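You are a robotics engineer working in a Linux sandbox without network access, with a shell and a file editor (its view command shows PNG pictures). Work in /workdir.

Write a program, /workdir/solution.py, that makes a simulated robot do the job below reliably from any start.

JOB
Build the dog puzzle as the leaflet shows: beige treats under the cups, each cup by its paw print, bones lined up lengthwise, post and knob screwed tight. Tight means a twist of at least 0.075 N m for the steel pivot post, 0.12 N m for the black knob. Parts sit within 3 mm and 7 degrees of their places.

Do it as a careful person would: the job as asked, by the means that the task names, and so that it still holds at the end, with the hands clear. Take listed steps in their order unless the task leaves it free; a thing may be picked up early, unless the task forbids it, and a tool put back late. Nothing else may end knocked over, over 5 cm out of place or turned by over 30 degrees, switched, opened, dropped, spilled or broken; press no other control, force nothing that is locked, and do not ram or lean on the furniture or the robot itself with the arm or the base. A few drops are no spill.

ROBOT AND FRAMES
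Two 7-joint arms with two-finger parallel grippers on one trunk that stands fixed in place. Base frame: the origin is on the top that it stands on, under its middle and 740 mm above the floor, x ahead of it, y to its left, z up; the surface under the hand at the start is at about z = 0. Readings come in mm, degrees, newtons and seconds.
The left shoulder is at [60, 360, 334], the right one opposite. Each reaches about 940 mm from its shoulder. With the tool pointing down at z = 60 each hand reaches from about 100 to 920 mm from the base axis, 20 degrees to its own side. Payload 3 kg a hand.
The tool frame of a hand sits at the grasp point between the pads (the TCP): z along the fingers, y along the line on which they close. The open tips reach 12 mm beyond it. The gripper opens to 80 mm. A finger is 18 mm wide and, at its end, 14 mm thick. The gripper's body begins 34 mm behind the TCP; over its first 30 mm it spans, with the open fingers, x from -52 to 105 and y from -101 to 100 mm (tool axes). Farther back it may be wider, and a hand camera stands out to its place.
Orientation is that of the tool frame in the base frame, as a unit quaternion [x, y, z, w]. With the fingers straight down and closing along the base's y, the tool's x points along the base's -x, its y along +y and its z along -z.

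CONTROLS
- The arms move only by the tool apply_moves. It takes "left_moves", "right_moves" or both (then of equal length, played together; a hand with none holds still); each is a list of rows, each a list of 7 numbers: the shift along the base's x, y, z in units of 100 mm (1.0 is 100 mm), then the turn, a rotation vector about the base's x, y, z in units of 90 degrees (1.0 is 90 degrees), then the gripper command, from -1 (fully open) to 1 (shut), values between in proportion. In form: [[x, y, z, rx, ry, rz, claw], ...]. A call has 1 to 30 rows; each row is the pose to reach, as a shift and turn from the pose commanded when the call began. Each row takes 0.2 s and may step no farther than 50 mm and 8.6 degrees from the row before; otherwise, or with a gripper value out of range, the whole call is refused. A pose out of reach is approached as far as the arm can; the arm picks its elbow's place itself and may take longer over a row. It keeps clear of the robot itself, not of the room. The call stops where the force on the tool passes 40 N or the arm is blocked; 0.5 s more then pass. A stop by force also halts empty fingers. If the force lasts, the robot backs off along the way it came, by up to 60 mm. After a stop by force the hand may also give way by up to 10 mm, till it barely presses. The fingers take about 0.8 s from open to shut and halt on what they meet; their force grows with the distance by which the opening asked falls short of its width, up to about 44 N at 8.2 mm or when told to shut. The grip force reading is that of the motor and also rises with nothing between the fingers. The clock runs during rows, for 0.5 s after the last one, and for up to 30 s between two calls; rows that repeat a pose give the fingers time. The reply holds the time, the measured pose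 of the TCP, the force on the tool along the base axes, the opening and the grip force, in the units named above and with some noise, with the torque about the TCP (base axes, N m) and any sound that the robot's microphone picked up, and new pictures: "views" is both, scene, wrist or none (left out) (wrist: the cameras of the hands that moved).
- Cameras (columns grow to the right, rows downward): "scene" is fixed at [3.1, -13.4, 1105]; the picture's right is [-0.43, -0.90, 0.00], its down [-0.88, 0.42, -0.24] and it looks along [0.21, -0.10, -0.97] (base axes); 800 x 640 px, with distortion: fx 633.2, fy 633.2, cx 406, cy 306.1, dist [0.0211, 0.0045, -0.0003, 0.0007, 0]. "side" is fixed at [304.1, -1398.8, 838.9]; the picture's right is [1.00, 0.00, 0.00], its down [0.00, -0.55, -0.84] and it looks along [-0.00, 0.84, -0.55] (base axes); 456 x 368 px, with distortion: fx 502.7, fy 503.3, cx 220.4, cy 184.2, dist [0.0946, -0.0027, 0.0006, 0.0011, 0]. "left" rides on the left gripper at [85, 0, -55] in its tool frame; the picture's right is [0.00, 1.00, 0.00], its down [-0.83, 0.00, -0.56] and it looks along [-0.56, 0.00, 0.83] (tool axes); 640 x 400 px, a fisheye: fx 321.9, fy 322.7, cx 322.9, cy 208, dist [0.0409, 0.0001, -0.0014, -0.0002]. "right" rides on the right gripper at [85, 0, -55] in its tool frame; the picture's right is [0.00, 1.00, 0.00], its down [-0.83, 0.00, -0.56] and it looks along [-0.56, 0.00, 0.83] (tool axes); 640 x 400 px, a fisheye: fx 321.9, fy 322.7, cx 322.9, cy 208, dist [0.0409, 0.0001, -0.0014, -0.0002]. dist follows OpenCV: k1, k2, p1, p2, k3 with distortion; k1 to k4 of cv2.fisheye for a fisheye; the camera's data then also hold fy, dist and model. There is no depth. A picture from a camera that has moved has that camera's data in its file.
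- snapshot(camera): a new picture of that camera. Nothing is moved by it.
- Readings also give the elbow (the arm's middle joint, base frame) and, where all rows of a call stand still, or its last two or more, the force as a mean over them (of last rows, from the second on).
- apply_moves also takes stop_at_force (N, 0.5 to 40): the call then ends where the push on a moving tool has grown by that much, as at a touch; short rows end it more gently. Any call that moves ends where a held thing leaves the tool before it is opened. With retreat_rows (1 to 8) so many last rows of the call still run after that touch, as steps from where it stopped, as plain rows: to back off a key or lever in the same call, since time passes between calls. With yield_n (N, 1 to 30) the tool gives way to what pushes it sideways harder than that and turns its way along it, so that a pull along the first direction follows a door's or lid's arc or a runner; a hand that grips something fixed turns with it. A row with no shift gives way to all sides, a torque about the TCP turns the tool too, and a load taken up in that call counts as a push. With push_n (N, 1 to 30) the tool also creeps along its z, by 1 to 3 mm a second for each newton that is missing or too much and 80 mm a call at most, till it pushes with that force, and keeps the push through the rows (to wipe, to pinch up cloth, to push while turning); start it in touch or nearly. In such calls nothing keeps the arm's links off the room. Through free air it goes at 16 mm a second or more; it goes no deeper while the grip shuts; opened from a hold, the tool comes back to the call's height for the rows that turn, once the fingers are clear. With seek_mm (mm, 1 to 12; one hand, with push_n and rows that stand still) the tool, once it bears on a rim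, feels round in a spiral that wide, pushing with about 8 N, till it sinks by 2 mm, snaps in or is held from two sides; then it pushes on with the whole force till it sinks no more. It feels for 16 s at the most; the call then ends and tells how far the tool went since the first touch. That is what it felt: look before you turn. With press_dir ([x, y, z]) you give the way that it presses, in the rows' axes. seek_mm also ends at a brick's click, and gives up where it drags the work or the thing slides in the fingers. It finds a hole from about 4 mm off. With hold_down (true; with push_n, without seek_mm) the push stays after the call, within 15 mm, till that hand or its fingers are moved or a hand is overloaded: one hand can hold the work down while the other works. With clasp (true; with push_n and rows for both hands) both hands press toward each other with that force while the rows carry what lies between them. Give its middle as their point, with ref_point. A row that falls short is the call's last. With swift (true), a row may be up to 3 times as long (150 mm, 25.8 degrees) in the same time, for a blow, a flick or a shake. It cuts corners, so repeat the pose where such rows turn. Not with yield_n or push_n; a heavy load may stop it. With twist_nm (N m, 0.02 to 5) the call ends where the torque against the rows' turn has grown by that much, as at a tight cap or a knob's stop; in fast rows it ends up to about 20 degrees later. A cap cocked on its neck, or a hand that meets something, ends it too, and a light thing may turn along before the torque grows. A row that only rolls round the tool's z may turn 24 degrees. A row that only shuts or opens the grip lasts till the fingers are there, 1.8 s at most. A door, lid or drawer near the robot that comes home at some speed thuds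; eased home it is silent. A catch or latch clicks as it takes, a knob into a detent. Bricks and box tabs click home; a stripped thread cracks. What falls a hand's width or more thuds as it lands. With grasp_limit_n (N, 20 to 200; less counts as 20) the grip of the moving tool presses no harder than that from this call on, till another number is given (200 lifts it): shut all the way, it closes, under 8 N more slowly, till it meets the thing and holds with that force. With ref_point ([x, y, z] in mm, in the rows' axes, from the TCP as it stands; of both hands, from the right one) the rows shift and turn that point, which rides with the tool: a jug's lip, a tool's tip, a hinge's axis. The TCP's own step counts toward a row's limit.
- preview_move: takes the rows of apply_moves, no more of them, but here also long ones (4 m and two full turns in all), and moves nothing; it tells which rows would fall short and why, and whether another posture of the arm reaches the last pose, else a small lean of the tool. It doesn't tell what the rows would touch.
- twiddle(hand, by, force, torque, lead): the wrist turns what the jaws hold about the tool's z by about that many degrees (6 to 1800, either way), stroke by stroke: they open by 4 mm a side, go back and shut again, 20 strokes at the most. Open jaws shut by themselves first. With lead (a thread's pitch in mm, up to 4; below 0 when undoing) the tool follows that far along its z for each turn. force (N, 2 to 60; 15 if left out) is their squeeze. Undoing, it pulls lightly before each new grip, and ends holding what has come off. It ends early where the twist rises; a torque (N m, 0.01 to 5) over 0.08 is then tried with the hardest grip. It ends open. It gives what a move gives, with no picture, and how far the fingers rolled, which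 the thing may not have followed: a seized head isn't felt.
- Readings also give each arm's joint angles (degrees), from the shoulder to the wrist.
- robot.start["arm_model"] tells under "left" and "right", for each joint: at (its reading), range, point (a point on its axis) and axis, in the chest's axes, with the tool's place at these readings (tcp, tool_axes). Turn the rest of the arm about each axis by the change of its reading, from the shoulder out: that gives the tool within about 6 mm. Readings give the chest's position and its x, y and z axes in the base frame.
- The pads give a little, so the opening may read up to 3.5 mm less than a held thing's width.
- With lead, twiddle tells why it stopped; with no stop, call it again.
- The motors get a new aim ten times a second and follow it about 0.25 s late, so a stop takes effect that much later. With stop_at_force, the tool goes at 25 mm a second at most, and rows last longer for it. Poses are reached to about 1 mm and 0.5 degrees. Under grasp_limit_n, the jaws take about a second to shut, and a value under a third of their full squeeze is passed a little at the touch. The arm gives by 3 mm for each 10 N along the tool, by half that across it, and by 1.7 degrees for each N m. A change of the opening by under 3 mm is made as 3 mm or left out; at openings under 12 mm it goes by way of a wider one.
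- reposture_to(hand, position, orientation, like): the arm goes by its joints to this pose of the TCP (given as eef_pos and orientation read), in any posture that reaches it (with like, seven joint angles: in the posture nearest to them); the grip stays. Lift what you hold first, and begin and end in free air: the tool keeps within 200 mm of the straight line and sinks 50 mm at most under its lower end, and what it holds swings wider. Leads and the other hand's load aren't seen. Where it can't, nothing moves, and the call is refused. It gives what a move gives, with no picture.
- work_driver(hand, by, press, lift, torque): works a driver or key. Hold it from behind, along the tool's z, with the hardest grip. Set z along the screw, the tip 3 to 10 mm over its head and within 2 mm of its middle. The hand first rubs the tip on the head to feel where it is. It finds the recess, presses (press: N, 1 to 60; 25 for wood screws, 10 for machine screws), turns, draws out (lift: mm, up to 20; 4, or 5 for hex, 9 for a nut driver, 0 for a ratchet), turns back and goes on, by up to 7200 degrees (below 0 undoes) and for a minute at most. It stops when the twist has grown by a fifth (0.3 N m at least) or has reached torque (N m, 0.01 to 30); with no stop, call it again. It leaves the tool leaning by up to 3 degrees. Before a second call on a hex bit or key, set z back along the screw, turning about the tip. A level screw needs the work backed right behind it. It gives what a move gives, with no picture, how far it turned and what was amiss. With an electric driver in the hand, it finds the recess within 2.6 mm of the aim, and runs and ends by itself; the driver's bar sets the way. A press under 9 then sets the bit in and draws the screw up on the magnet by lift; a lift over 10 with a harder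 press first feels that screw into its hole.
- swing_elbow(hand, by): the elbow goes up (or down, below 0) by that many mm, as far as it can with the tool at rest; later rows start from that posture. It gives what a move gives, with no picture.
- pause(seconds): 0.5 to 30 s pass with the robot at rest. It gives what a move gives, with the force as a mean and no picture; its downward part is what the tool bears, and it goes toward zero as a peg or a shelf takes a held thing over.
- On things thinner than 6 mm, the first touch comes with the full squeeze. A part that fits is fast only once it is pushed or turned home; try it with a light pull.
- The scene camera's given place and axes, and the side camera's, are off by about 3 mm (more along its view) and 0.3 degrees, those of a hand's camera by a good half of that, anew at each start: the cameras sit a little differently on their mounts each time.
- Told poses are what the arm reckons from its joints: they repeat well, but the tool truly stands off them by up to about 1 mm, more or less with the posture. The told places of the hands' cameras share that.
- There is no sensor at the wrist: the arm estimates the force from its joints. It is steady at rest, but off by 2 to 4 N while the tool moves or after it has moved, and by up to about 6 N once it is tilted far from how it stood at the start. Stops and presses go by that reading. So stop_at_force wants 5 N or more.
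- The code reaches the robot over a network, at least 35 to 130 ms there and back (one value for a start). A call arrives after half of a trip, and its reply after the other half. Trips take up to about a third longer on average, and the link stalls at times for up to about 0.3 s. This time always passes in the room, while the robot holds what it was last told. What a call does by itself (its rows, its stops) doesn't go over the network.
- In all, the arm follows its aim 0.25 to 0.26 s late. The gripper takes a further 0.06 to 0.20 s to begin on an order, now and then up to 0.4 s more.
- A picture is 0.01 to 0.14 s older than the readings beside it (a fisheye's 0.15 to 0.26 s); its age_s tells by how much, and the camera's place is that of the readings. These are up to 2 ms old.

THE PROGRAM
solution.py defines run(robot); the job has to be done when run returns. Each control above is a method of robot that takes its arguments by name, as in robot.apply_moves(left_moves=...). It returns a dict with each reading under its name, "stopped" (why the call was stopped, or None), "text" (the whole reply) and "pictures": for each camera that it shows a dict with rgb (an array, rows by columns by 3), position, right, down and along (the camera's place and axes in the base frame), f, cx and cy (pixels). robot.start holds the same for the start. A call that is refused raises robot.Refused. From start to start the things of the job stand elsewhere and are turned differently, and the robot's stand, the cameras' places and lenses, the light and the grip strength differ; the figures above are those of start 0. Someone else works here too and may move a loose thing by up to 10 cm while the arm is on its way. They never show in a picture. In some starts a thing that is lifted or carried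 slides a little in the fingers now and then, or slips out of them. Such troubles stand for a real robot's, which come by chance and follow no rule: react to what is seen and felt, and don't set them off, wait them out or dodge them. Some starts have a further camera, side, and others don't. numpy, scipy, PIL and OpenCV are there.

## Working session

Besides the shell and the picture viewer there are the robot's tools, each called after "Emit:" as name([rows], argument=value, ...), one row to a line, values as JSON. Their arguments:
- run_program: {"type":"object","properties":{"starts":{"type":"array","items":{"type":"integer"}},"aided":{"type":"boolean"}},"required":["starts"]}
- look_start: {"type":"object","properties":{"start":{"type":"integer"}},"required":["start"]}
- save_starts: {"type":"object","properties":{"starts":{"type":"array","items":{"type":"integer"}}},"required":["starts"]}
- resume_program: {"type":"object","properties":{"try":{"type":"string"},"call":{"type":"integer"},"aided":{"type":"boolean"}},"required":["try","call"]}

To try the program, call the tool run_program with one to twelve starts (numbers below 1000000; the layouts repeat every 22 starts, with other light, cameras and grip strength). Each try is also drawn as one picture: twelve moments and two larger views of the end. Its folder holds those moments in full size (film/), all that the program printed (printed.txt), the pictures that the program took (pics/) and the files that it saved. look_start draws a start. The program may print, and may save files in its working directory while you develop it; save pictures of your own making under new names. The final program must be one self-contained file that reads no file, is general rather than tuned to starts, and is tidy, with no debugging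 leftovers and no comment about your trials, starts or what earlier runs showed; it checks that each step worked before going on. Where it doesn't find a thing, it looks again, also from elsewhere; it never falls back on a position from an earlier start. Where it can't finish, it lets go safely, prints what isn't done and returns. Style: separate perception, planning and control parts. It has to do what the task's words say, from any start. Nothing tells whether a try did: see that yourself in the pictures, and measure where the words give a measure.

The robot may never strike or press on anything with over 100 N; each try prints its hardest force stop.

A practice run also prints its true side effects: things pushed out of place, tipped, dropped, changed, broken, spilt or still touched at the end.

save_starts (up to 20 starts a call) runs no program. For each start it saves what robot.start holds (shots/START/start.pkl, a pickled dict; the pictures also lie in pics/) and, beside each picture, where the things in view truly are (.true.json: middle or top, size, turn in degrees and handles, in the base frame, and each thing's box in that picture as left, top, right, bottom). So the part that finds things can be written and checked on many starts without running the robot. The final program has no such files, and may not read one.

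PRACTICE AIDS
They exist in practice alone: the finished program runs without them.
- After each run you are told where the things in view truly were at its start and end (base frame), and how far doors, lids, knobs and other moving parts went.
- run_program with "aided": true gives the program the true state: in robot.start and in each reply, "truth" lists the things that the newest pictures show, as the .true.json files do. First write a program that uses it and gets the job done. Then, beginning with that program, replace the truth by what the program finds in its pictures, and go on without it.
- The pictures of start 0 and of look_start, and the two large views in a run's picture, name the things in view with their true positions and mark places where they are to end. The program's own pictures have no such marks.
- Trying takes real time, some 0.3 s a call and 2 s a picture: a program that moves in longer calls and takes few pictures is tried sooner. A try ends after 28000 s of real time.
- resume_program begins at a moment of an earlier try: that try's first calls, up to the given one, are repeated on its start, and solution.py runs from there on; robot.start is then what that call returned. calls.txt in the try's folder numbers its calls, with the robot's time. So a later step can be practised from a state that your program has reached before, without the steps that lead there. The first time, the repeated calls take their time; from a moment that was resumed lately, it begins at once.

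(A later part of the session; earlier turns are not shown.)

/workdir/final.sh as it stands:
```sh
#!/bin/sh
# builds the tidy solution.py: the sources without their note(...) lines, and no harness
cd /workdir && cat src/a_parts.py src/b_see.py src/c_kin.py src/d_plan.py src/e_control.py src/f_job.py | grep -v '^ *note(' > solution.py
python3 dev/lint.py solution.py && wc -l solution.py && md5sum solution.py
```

```bash
cd /workdir && grep -E "#(17[0-9]|18[0-9]|19[0-9]|20[0-9]) " runs/087_start1094/log.txt | cut -c1-230
```

```text
#171 t401 seen [426.8 -75.1 0.0] 0.69 0.66 False
#173 t406 bottom [426.9 -75.4 -0.1] 0.79 1.00 [-0.0 0.1 15.3]
#174 t407 grip 30.40 44.00
#176 t409    stopped: stopped in row 2 (left hand): the held thing left the tool; the commanded pose is now the measured one
#176 t409 SLIP apply_moves left [426.6 -74.9 89.5] from [426.2 -75.1 45.0] w 0.00
#176 t409 PRINT the part slipped out of the fingers
#179 t413 plan spacer [432.0 -78.3 0.0] left 47.72 49.65 Grip(width=32, pitch=0, offset=np.float64(0.0), side=0.0, skew=0, tip=-50, higher=0.0, wall=False) [49.6 26.6 0.0 121.8 -0.0 31.6 99.3] 45.00 [445.0 -60.4 0.0]
#181 t425 seen [431.3 -78.4 0.0] 0.77 0.80 False
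#181 t425 plan spacer [431.3 -78.4 0.0] left 35.93 53.05 Grip(width=32, pitch=-45, offset=np.float64(0.0), side=0.0, skew=180, tip=71, higher=0.0, wall=False) [41.4 29.9 -1.5 118.2 64.8 52.2 42.0] -135.00 [445.0 -60.4 0.0]
#184 t432 seen [430.9 -78.8 0.0] 0.66 0.51 False
#184 t432 plan spacer [430.9 -78.8 0.0] left 45.83 50.88 Grip(width=32, pitch=0, offset=np.float64(0.0), side=0.0, skew=0, tip=-50, higher=0.0, wall=False) [49.8 26.6 0.0 121.8 -0.0 31.6 100.6] 45.00 [445.0 -60.4 0.0]
#187 t439 seen [431.0 -78.3 0.0] 0.78 0.49 False
#187 t439 plan spacer [431.0 -78.3 0.0] left 35.93 52.71 Grip(width=32, pitch=-45, offset=np.float64(0.0), side=0.0, skew=180, tip=71, higher=0.0, wall=False) [41.4 30.0 -1.5 118.1 64.6 52.4 41.9] -135.00 [445.0 -60.4 0.0]
#190 t447 seen [430.9 -78.8 0.0] 0.65 0.49 False
#190 t447 plan spacer [430.9 -78.8 0.0] left 45.82 52.71 Grip(width=32, pitch=0, offset=np.float64(0.0), side=0.0, skew=0, tip=-50, higher=0.0, wall=False) [49.8 26.6 0.0 121.8 -0.0 31.6 102.5] 45.00 [445.0 -60.4 0.0]
#193 t454 seen [430.9 -78.4 0.0] 0.75 0.48 False
#195 t460 bottom [431.6 -77.7 -1.1] 0.75 0.94 [-1.1 -0.0 14.8]
#196 t462 grip 30.20 43.80
#198 t464 held [0.1 0.3 -0.7] [-0.1 1.1 -0.0] 0.92 0.67 30.20
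#201 t469 held [-0.2 0.1 -0.3] [-0.0 -0.0 0.0] 0.95 0.66 30.20
#203 t474 lower True -0.98 [0.3 -0.2 -1.0] [1.4 -0.2 1.7]
#206 t478 plan spacer [445.9 -60.6 0.0] left 1.01 -30.00 Grip(width=32, pitch=0, offset=0.0, side=0.0, skew=0.0, tip=0.0, higher=0.0, wall=False) [47.5 26.0 -0.0 122.7 0.0 31.4 17.4] -31.89 direct
#209 t484 seen [446.9 -60.0 0.0] 0.86 1.13 False
```

```bash
cd /workdir && wc -l src/* && cat src/f_job.py
```

```text
   323 src/a_parts.py
   531 src/b_see.py
   182 src/c_kin.py
   508 src/d_plan.py
   214 src/e_control.py
   537 src/f_job.py
  2295 total
# =============================================================================
# The job
# =============================================================================

POST_SHAFT = Turned([(6, 28.3), *POST.shape.profile[3:]])       # what shows of it above its block
TREAT_TOP = Turned(TREAT.profile[-2:])                          # what shows of it in its seat
LOWEST_OVER_POST = POST_TOP - 44        # for the finger tips, before the palm comes near the post
SURVEY_PLACES = np.array([[(400, 230, 420), (400, -230, 420)], [(530, 310, 400), (530, -300, 400)]], float)
ATTEMPTS = 6


@dataclass
class Seat:
    """A place in the puzzle.  Its heights are those of the part's foot over the table."""
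    kind: Kind
    base: Kind          # the board, or the bone with the pocket
    spot: tuple         # in the base's axes
    entry: float        # where the part could first touch something
    release: float      # where it is let go
    rest: float         # where it comes to lie
    torque: float = 0.0

    def pose(self, z, base_pose):
        top = self.base.shape.height
        return upright(carry(base_pose, (*self.spot, top)) + (z - base_pose[2, 3] - top) * UP, yaw_of(base_pose))


def leaflet_steps(cups):
    """The seats in the leaflet's order."""
    def over_post(kind, rest):
        return Seat(kind, BOARD, (0, 0), POST_TOP, max(rest, LOWEST_OVER_POST - kind.tip_height), rest)

    def pockets(bone, top):
        return [Seat(BROWN, bone, pocket, top, top + 2.3 - BROWN.tip_height, top - 16) for pocket in POCKETS]

    return [*(Seat(BEIGE, BOARD, well, BOARD_TOP, BOARD_TOP + 1.5 - BEIGE.tip_height, 14.5) for well in WELLS),
            *(Seat(cup, BOARD, well, BOARD_TOP, 23, 23) for well, cup in zip(WELLS, cups)),
            Seat(POST, BOARD, (0, 0), BOARD_TOP, 21.8, 18.1, torque=0.14),
            over_post(SPACER, 30.5),
            over_post(ORANGE, 45), *pockets(ORANGE, 65),
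            over_post(TEAL, 66), *pockets(TEAL, 86),
            over_post(WHITE, 87.5),
            over_post(COLLAR, 102),
            Seat(KNOB, BOARD, (0, 0), POST_TOP, 125.5, 118.2, torque=0.2)]


@dataclass
class Load:
    """A part in a hand, with its pose in the tool's axes and the place where it can be put aside."""
    kind: Kind
    arm: Arm
    grip: Grip
    hold: np.ndarray
    aside: Station

    @property
    def part(self):
        return Part(self.kind, self.hold)

    def tool_for(self, pose):
        """The tool's pose that brings the part to this pose, with the hand headed as it is now."""
        turn = heading(self.arm.aim) - heading(pose @ inverse(self.hold))
        return pose @ upright((0, 0, 0), 180 * np.round(turn / 180) if self.kind.shape.period else turn) @ inverse(self.hold)


class Builder:
    """Finds the parts and fits them, one after the other."""

    def __init__(self, robot):
        self.body = Body(robot)
        self.arms = self.body.arms
        self.world = self.planner = self.cups = self.load = self.setback = None
        self.searches = 0

    # --- Looking over the table ----------------------------------------------

    def look_from(self, places, pitch=-34):
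        """Both hands' views from these places high over the table, where the cameras point straight down."""
        stopped = self.body.play({arm: arm.way([tool_pose(place, 0, pitch)]) for arm, place in zip(self.arms, places)}, True)
        if stopped:
            raise Setback(f"the arms were stopped: {stopped}")
        return [arm.last_view() for arm in self.arms]

    def survey(self, attempt):
        """Find the board, its paw prints and the loose parts."""
        self.body.play({arm: arm.way([shifted(arm.aim, (-20, 0, max(0, 420 - arm.aim[2, 3])))]) for arm in self.arms})
        aside = lifted(circle(40 * bool(attempt), ATTEMPTS), 0)[attempt]
        views = [view for places in SURVEY_PLACES for view in self.look_from(places + aside)]
        boards = [part for view in views for part in sight(view, BOARD)]
        if not boards:
            raise Setback("the board isn't in sight")
        board = max(boards, key=lambda part: part.score).pose
        self.world = World(board, *find_surroundings(views, board))
        self.planner = Planner(self.world, self.arms)
        for arm in self.arms:
            arm.swing([arm.parked_posture], PARKED[arm.side])
        close_views = []
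        for k, arm in enumerate(self.arms):
            close_views += self.calibrate_camera(arm)
            for view in views[k::2]:
                view.remount(arm.mount)
        self.cups = read_paws(close_views, self.world.board.pose)
        for view in views:
            self.world.observe(view)

    def calibrate_camera(self, arm):
        """Look at the board with the wrist at three turns; that tells how the camera truly sits."""
        shoulder = arm.kinematics.shoulder[:2]
        outward = origin(self.world.board.pose)[:2] - shoulder
        place = shoulder + unit(outward) * np.clip(length(outward), 350, 700)
        bearing = np.degrees(np.arctan2(outward[1], outward[0])) + (45 if arm.side == "right" else -45)
        views = []
        for turn in (-110, 0, 110):
            self.travel(arm, tool_pose((*place, 230), bearing + turn))
            views.append(arm.look())
        fit = calibrate(views, self.world.board.pose)
        note("calib", arm.side, views[0].mount, fit.support, origin(fit.pose), yaw_of(fit.pose))
        if fit.support < 0.6:
            raise Setback("the board isn't where it seemed to be")
        arm.mount = views[0].mount
        self.world.move(self.world.board, fit.pose)
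        return views

    def past_load(self, view):
        return view.without([carry(self.load.arm.pose, self.load.part.skin)] if self.load else [])

    def look_at(self, spot, height):
        """A view of a spot on the table in a list, which is empty if no arm can get over it."""
        for arm, stance in self.planner.lookouts(spot, height):
            self.travel(arm, stance.tool, stance.posture)
            return [self.past_load(arm.look())]
        return []

    def locate(self, view, base):
        """Measure the board, or a bone on it, in a close view."""
        others = [part.skin for part in self.world.parts() if part is not base and part.skin[:, 2].max() > base.skin[:, 2].max()]
        view, shape = view.without(others), PRINTED_BOARD if base.kind is BOARD else base.kind.shape
        fit = measure_base(view, shape, base.pose)
        note("base", base.kind.name, origin(fit.pose) - origin(base.pose), yaw_of(fit.pose) - yaw_of(base.pose), fit.support, fit.shown)
        if fit.support < 0.5:
            raise Displaced(f"the {base.kind.name} isn't where it was")
        self.world.move(base, fit.pose)
        return fit.pose

    def find_board(self):
        """Look for the board from high above, with an empty hand."""
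        if self.load:
            self.put_aside()
        board = self.world.board
        for view in self.look_at(origin(board.pose)[:2], 320):
            for seen in sight(view, BOARD)[:1]:
                turn = 180 * np.round((yaw_of(board.pose) - yaw_of(seen.pose)) / 180)
                self.world.move(board, seen.pose @ upright((0, 0, 0), turn))
                self.locate(view, board)
            self.world.observe(view, around(board.pose, 350))

    def search(self, enough=lambda: False):
        """Look over the table, from where the hand is outward, and each time from slightly different places."""
        hand = origin(min((arm.pose for arm in self.arms), key=lambda pose: pose[2, 3]))[:2]
        self.searches += 1
        spots = lattice((170, 400, 600), self.world.board.pose[1, 3] + np.arange(-500, 501, 250)) + circle(50, 3)[self.searches % 3]
        for spot in [hand, *sorted(spots, key=lambda spot: length(spot - hand))]:
            for view in self.look_at(spot, 240):
                self.world.observe(view, around(frame((*spot, 0)), 300))
            note("search", spot, bool(enough()))
            if enough():
                return

    def find(self, kind):
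        """The loose parts of a kind.  If none is known, the table is searched."""
        if not self.world.best(kind):
            self.world.miss(kind)
            self.search(lambda: self.world.best(kind))
        if not self.world.best(kind):
            raise Setback(f"no {kind.name} is in sight")
        return self.world.best(kind)

    # --- Getting about -------------------------------------------------------

    def travel(self, arm, goal, posture=None, ignoring=()):
        """Bring a hand to a pose, with the other arm parked.  Where the robot declines a way, a wider one is tried."""
        for other in self.arms:
            if other is not arm and not other.parked and goal is not PARKED[arm.side]:
                self.park(other)
        posture = arm.kinematics.solve(goal[None])[0] if posture is None else posture
        load = self.load.part if self.load and self.load.arm is arm else None
        for detour in (0, 50, 110, 200):
            route = plan_route(arm, arm.joints, posture, self.planner.obstacles(*ignoring), arm.width, load, detour)
            if route is None:
                break
            with contextlib.suppress(Declined):
                return arm.swing(route, goal)
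        raise Setback(f"the {arm.side} arm has no clear way")

    def hover(self, arm, stance):
        """Bring a hand over its stance.  A stance that it can't get to isn't planned again."""
        try:
            self.travel(arm, raised(stance.tool, HOVER), stance.posture)
        except Setback as setback:
            self.planner.failed += [(arm, stance.tool)] * (not isinstance(setback, Dropped))
            raise

    def descend(self, arm, goal, via, look=False):
        """Bring a hovering hand down to a pose, where nothing should be in the way."""
        if arm.feel(via, goal, step=5, force=9, look=look):
            self.planner.failed.append((arm, goal))
            raise Setback(f"the {arm.side} hand was held up on its way down")

    def park(self, arm):
        self.travel(arm, PARKED[arm.side], arm.parked_posture)

    # --- Taking a part -------------------------------------------------------

    def approach(self, target):
        """Bring a hand over the next part to take, till a close look finds it where it was expected."""
        for _ in range(10):
            errand = self.planner.errand(self.find(target.kind), target)
            expected, arm, pick = errand.part, errand.transfer.arm, errand.transfer.pick
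            note("plan", expected.kind.name, origin(expected.pose), arm.side, errand.transfer.cost, heading(pick.tool), errand.transfer.grip, pick.posture, heading(errand.transfer.place.tool), "direct" if errand.station is target else origin(errand.station.pose))
            self.hover(arm, pick)
            arm.opening = Station(expected.kind, expected.pose).opening(errand.transfer.grip)
            view = arm.look()
            part = self.world.look_for(view, expected)
            if part is None or part.kind is not expected.kind:
                continue
            grasp = self.regrasp(pick.tool, expected.pose, part)
            note("seen", origin(part.pose), part.score, apart(part.pose, expected.pose), part is expected)
            shift, turn = map(length, motion(grasp, pick.tool))
            if shift > 10 or turn > 25 or self.planner.obstacles(part).room([grasp], arm.opening, station=part)[0] < 2:
                continue
            if arm.can_reach(grasp):
                errand.part, pick.tool = part, grasp
                return errand, view
            self.planner.failed.append((arm, grasp))
        raise Setback(f"the {target.kind.name} doesn't stay put")

    @staticmethod
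    def regrasp(grasp, old_pose, part):
        """The same grasp on the part where it is now."""
        period, turn = part.kind.shape.period, yaw_of(old_pose) - yaw_of(part.pose)
        return part.pose @ upright((0, 0, 0), period * np.round(turn / period) if period else turn) @ inverse(old_pose) @ grasp

    def take(self, errand, view):
        """Grip the part under the hand and lift it."""
        part, arm, grip, grasp = errand.part, errand.transfer.arm, errand.transfer.grip, errand.transfer.pick.tool
        kind, shape = part.kind, POST_SHAFT if part.kind is POST else part.kind.shape
        self.descend(arm, grasp, shifted(grasp, (kind.shape.height - kind.tip_height + 20) * part.pose[:3, 2]), look=True)
        close = arm.last_view().without([other.skin for other in self.world.parts() if apart(other.pose, part.pose) > 15])
        pose = align([view, close], shape, part.pose, [3] * 6 if part.askew else (3, 3, 0.7, 0, 0, 3 if shape.period else 0)).pose
        last = check_fit([close], shape, pose)
        note("bottom", origin(pose), last.support, last.shown, carry(inverse(arm.pose), origin(pose)))
        if last.support < (0.2 if kind.standing else 0.35) and last.shown > 0.3:
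            self.planner.failed.append((arm, grasp))
            raise Setback(f"the {kind.name} isn't between the fingers")
        hold = grip.settled(kind, inverse(arm.pose) @ pose)
        arm.grasp(grip.width, kind.brittle)
        note("grip", arm.width, arm.reading("finger_force"))
        if not arm.holds(grip.width - 5, grip.width + (4 if grip.wall else 2)):
            self.planner.failed.append((arm, grasp))
            raise Setback(f"the fingers missed the {kind.name}")
        self.world.take(part)
        out = self.planner.way_out(part)
        aside = errand.station if errand.staging else Station(kind, shifted(part.pose, out), 5.0)
        self.load = Load(kind, arm, grip.closed, hold, aside)
        if out.any():
            arm.feel(raised(arm.aim, 2), shifted(arm.aim, out + 2 * UP), step=4, force=12)
        arm.go(raised(arm.aim, 30), step=10)
        view = arm.go(raised(arm.aim, HOVER - 30), step=25, look=bool(shape.period))
        if view:
            self.check_load(view)

    def drag(self, errand):
        """Press the shut fingers on the part under them, and draw it to its station."""
        part, arm, tool = errand.part, errand.transfer.arm, errand.transfer.pick.tool
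        self.descend(arm, raised(tool, 3), raised(tool, 20))
        self.planner.failed.append((arm, tool))
        if arm.feel(raised(arm.aim, -8 - 0.3 * part.kind.shape.height), force=9):
            pressing = raised(arm.aim, -2)
            arm.feel(pressing, shifted(pressing, origin(errand.station.pose) - origin(part.pose)), step=4, force=18)
            note("drag", origin(arm.pose) - origin(pressing), pressing[2, 3] - tool[2, 3], arm.reading("wrist_force"))
            part.pose = shifted(part.pose, (origin(arm.pose) - origin(pressing)) * (1, 1, 0))
        self.world.look_for(arm.go(raised(arm.aim, HOVER), step=15, look=True), part)

    def check_load(self, view):
        """See whether the load is still between the fingers, and how it is held now."""
        load = self.load
        arm, kind = load.arm, load.kind
        if not arm.holds(0.7 * load.grip.width - 5):
            raise Dropped(f"the {kind.name} is no longer between the fingers")
        fit = measure_held(view, kind, arm.pose, load.hold)
        note("held", *motion(np.eye(4), inverse(arm.pose @ load.hold) @ fit.pose), fit.support, fit.shown, arm.width)
        if fit.support > 0.4:
            load.hold = inverse(arm.pose) @ fit.pose

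    # --- Setting a part down -------------------------------------------------

    def bring(self, station, stance=None):
        """Carry the load over a station and see how it is held now.  Returns the view from there."""
        arm, grip = self.load.arm, self.load.grip
        self.hover(arm, stance or self.planner.stance([arm], station, grip, self.load.part)[1])
        view = arm.look()
        self.check_load(view)
        return self.past_load(view)

    def reach_for(self, pose):
        """The tool's pose that brings the load to this pose, if the hand can get there from where it hovers."""
        arm, kind, tool = self.load.arm, self.load.kind, self.load.tool_for(pose)
        if length(motion(arm.aim, tool)[1]) > 8 + 10 * bool(kind.shape.period):
            raise Setback(f"the {kind.name} hangs askew")
        if not arm.can_reach(tool):
            self.planner.failed.append((arm, tool))
            raise Setback(f"the place for the {kind.name} is out of reach from here")
        return tool

    def lower(self, bottom, depth, by_touch):
        """Lower the hand to a pose.  Over the last part of that way, the depth, its load may be caught; it then feels for the way in."""
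        arm, leeway = self.load.arm, np.clip(depth / 2, 3.5, 8)
        self.descend(arm, raised(bottom, depth + 9), raised(bottom, depth + 22))
        for attempt in range(5):
            arm.feel(raised(arm.aim, bottom[2, 3] - arm.pose[2, 3] - 3 * by_touch))
            left = arm.pose[2, 3] - bottom[2, 3]
            note("lower", bool(self.body.readings["stopped"]), left, origin(arm.pose) - origin(bottom), arm.reading("wrist_force"))
            if left < leeway or not depth:
                return
            if attempt and arm.seek(4, 8):
                leeway = 11
            note("seek", origin(arm.pose) - origin(bottom))
        raise Setback(f"the {self.load.kind.name} doesn't go in")

    def let_go(self, arm):
        """Open the fingers, lift the hand clear and look."""
        self.load = None
        arm.set_fingers(arm.width + 11)
        arm.go(raised(arm.aim, 30), step=12)
        return arm.go(raised(arm.aim, HOVER - 30), step=25, look=True)

    def put_aside(self):
        """Stand the load on the table, or the post in its block."""
        load = self.load
        arm, pose = load.arm, load.aside.pose
        self.bring(load.aside)
        if load.kind is POST:
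            self.lower(load.tool_for(pose), BLOCK.shape.height - POST_IN_BLOCK, True)
        else:
            skin = carry(arm.aim, load.part.skin)
            self.lower(shifted(arm.aim, origin(pose) - skin.min(0) - np.ptp(skin, axis=0) * (0.5, 0.5, 0)), 0, True)
        part = Part(load.aside.kind, pose)
        self.world.put_back(part)
        self.world.look_for(self.let_go(arm), part)

    def rake(self, errand):
        """Put the cup in the hand over a treat, and slide both out into the open."""
        arm, expected = self.load.arm, errand.quarry
        self.world.forget(expected)
        try:
            view = self.bring(errand.station, errand.transfer.place)
        finally:
            self.world.put_back(expected)
        treat = self.world.look_for(view, expected)
        if treat in (None, expected) or apart(treat.pose, expected.pose) > 6:
            return
        path = [shifted(pose, origin(treat.pose) - origin(expected.pose)) for pose in errand.path]
        first, above, *tools = np.array(path) @ inverse(path[0]) @ self.reach_for(path[0])
        note("rake", origin(treat.pose), treat.score, origin(first), origin(tools[-1]), tilt_of(path[0]))
        if not all(arm.can_reach(tool) for tool in tools):
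            self.planner.failed.append((arm, first))
            raise Setback(f"the cup can't get over the {treat.kind.name} from here")
        self.descend(arm, above, first)
        arm.feel(tools[0])
        if arm.pose[2, 3] - tools[0][2, 3] > 5:
            raise Setback(f"the cup doesn't go over the {treat.kind.name}")
        arm.feel(*tools[1:], step=4, force=12)
        end = origin(arm.pose @ self.load.hold)
        treat.pose = upright((end - 8 * unit(end - origin(path[-2]))) * (1, 1, 0))
        self.world.look_for(self.past_load(arm.go(raised(arm.aim, HOVER), step=15, look=True)), treat)

    def screw(self, arm, seat):
        """Screw the part that stands started in its thread down tight, with an upright hand.  Returns that hand's arm."""
        kind, board = seat.kind, self.world.board
        station, grip = Station(kind, seat.pose(seat.release, board.pose)), Grip(kind.grip_width, 0)
        held_high = arm.aim[2, 3] - station.tools(grip)[0, 2, 3] > 9
        if not self.load or held_high or abs(pitch_of(arm.aim)) > 4 or screwing_cost(arm.joints) > 12:
            if self.load:
                self.let_go(arm)
            arm, stance = self.planner.stance(self.arms, station, grip, extra=lambda stance: screwing_cost(stance.posture))
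            self.hover(arm, stance)
            arm.opening = station.opening(grip)
            self.locate(arm.look(), board)
            tool = tool_pose((*origin(board.pose)[:2], stance.tool[2, 3]), heading(stance.tool))
            self.descend(arm, tool, raised(tool, kind.shape.height - kind.tip_height + 20))
        else:
            self.load = None
            arm.set_fingers(kind.grip_width + 8)
            arm.go(tool_pose((*origin(board.pose)[:2], arm.aim[2, 3]), heading(arm.aim)), step=5)
        to_go = 360 * (seat.release - seat.rest) / THREAD_PITCH
        for _ in range(10):
            tight, turned = arm.twiddle(720, seat.torque)
            note("twiddle", tight, turned, self.body.readings["stopped"], origin(arm.pose), heading(arm.pose), arm.joints)
            to_go -= turned
            if tight and (to_go < 90 or turned < 30):       # an early stop counts only if it stays put
                return arm
        raise Setback(f"the {kind.name} doesn't come tight")

    def seated(self, seat, part, view):
        """Whether a view shows a part in its seat."""
        base, shape = self.world.built(seat.base), {TREAT: TREAT_TOP, POST.shape: POST_SHAFT}.get(seat.kind.shape, seat.kind.shape)
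        pose = seat.pose(seat.rest, self.locate(view, base))
        fit = align([view], shape, pose, (2, 2, 2, 0, 0, 4 if shape.period else 0))
        note("rest", seat.kind.name, origin(fit.pose) - origin(pose), yaw_of(fit.pose) - yaw_of(pose), fit.support, fit.shown)
        if fit.support < 0.3 or apart(fit.pose, pose) > 5:
            return False
        self.world.move(part, fit.pose)
        return True

    # --- The leaflet's steps -------------------------------------------------

    def target(self, seat):
        return Station(seat.kind, seat.pose(seat.release, self.world.built(seat.base).pose), 4.0)

    def fetch(self, seat):
        """Get a part for a seat into a hand that can bring it there."""
        for _ in range(6):
            if self.load:
                self.put_aside()
            errand, view = self.approach(self.target(seat))
            if errand.dragging:
                self.drag(errand)
                continue
            self.take(errand, view)
            if errand.quarry:
                self.rake(errand)
            elif not errand.staging:
                return
        raise Setback(f"the {seat.kind.name} can't be brought to its place")

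    def put_in(self, seat, regrip):
        """Bring a part into its seat.  Returns the arm, which still holds it."""
        kind = seat.kind
        if regrip or not self.load or self.load.kind is not kind:
            self.fetch(seat)
        base_pose = self.locate(self.bring(self.target(seat)), self.world.built(seat.base))
        bottom = self.reach_for(seat.pose(seat.release, base_pose))
        by_touch = seat.release <= seat.rest or seat.torque > 0
        if not by_touch:        # the finger tips must stop short of what is under them, however deep the part hangs
            bottom[2, 3] = seat.release + kind.tip_height + tip_drop(pitch_of(bottom))
        self.lower(bottom, seat.entry - seat.release, by_touch)
        return self.load.arm

    def recover(self, setback):
        """After a setback, lift the working hand clear and see how things lie now."""
        for arm in self.arms:
            if self.world and not arm.parked:
                if not self.load:
                    arm.set_fingers(min(max(arm.width + 10, arm.opening), FULL_OPENING))
                rises = np.linspace(np.clip(200 - arm.aim[2, 3], 0, 120), 0, 7)
                rise = next((rise for rise in rises if arm.leeway_at(raised(arm.aim, rise)) > 2), 0)
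                self.body.play({arm: arm.way([raised(arm.aim, rise)], 20)})
                self.world.observe(self.past_load(arm.look()), around(arm.pose, 250))
        if isinstance(setback, Displaced):
            self.find_board()
        if isinstance(setback, Unreachable):
            self.planner.failed.clear()
            self.world.doubt(self.world.loose)
            self.search()

    @contextlib.contextmanager
    def watching(self):
        """Report a setback, and note whether it has cost the load."""
        try:
            yield
        except Setback as setback:
            print(setback)
            self.setback = setback
            if isinstance(setback, Dropped) and self.load:
                self.world.miss(self.load.aside.kind)
                self.load = None

    def persist(self, step):
        """Do a step, which is told the number of the attempt, and try it again after a setback."""
        for attempt in range(ATTEMPTS):
            with self.watching():
                return step(attempt)
            with self.watching():
                self.recover(self.setback)
        raise Setback("too many setbacks")

    def confirm(self, seat, part, arm):
        """Let a part go and tell whether it lies in its seat.  If a doubt is left, it is looked at from above."""
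        with contextlib.suppress(Setback):
            if self.seated(seat, part, self.let_go(arm)):
                return True
        return self.persist(lambda attempt: any(
            self.seated(seat, part, view) for height in (170, 110) for view in self.look_at(origin(part.pose)[:2], seat.rest + height)))

    def fit(self, seat):
        """Do one step of the leaflet, and do it again if the part isn't in its seat afterwards."""
        for _ in range(3):
            arm = self.persist(lambda attempt: self.put_in(seat, attempt % 3 == 2))
            part = Part(seat.kind, seat.pose(seat.rest, self.world.built(seat.base).pose))
            self.world.fitted.append(part)
            if seat.torque:
                arm = self.persist(lambda attempt: self.screw(arm, seat))
            if self.confirm(seat, part, arm):
                return
            print(f"the {seat.kind.name} isn't in its seat")
            self.world.fitted.remove(part)
            self.world.miss(seat.kind)
        raise Setback(f"the {seat.kind.name} doesn't stay in its seat")

    def withdraw(self):
        """Put down what is held, if need be on whatever is under it, and bring both hands clear."""
        with contextlib.suppress(Setback):
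            self.persist(lambda attempt: self.load and self.put_aside())
        with contextlib.suppress(Setback):
            if self.load:
                arm = self.load.arm
                arm.feel(raised(arm.aim, -arm.aim[2, 3]))
                self.let_go(arm)
        for arm in sorted(self.arms, key=lambda arm: arm.parked):
            with contextlib.suppress(Setback):
                self.persist(lambda attempt: self.world and self.park(arm))

    def build(self):
        seats = leaflet_steps(CUPS)
        try:
            self.persist(self.survey)
            seats = leaflet_steps(self.cups)
            while seats:
                self.fit(seats[0])
                seats.pop(0)
        except Setback:
            print("Not done:", ", ".join(seat.kind.name for seat in seats))
        self.withdraw()


def run(robot):
    Builder(robot).build()
```

```bash
cd /workdir && ./final.sh && grep -n -i -E "note\(|open\(|pickle|truth|harness|start [0-9]|trial|earlier run" solution.py | head; python3 -c "import solution; print('ok')"; cp solution.py tmp/final_v19.py
```

```text
unused top: []
unused in Toppled ['tilt']
unused local raked {'target'}
undefined top paw
undefined top toe
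undefined top cup
undefined top kind
undefined top tilt
undefined top side
undefined top x
undefined top y
undefined top z
long lines: 0 max 140
suspect words: []
2279 solution.py
524b67ec6138743c32f8f1bad0efe398  solution.py
ok
```

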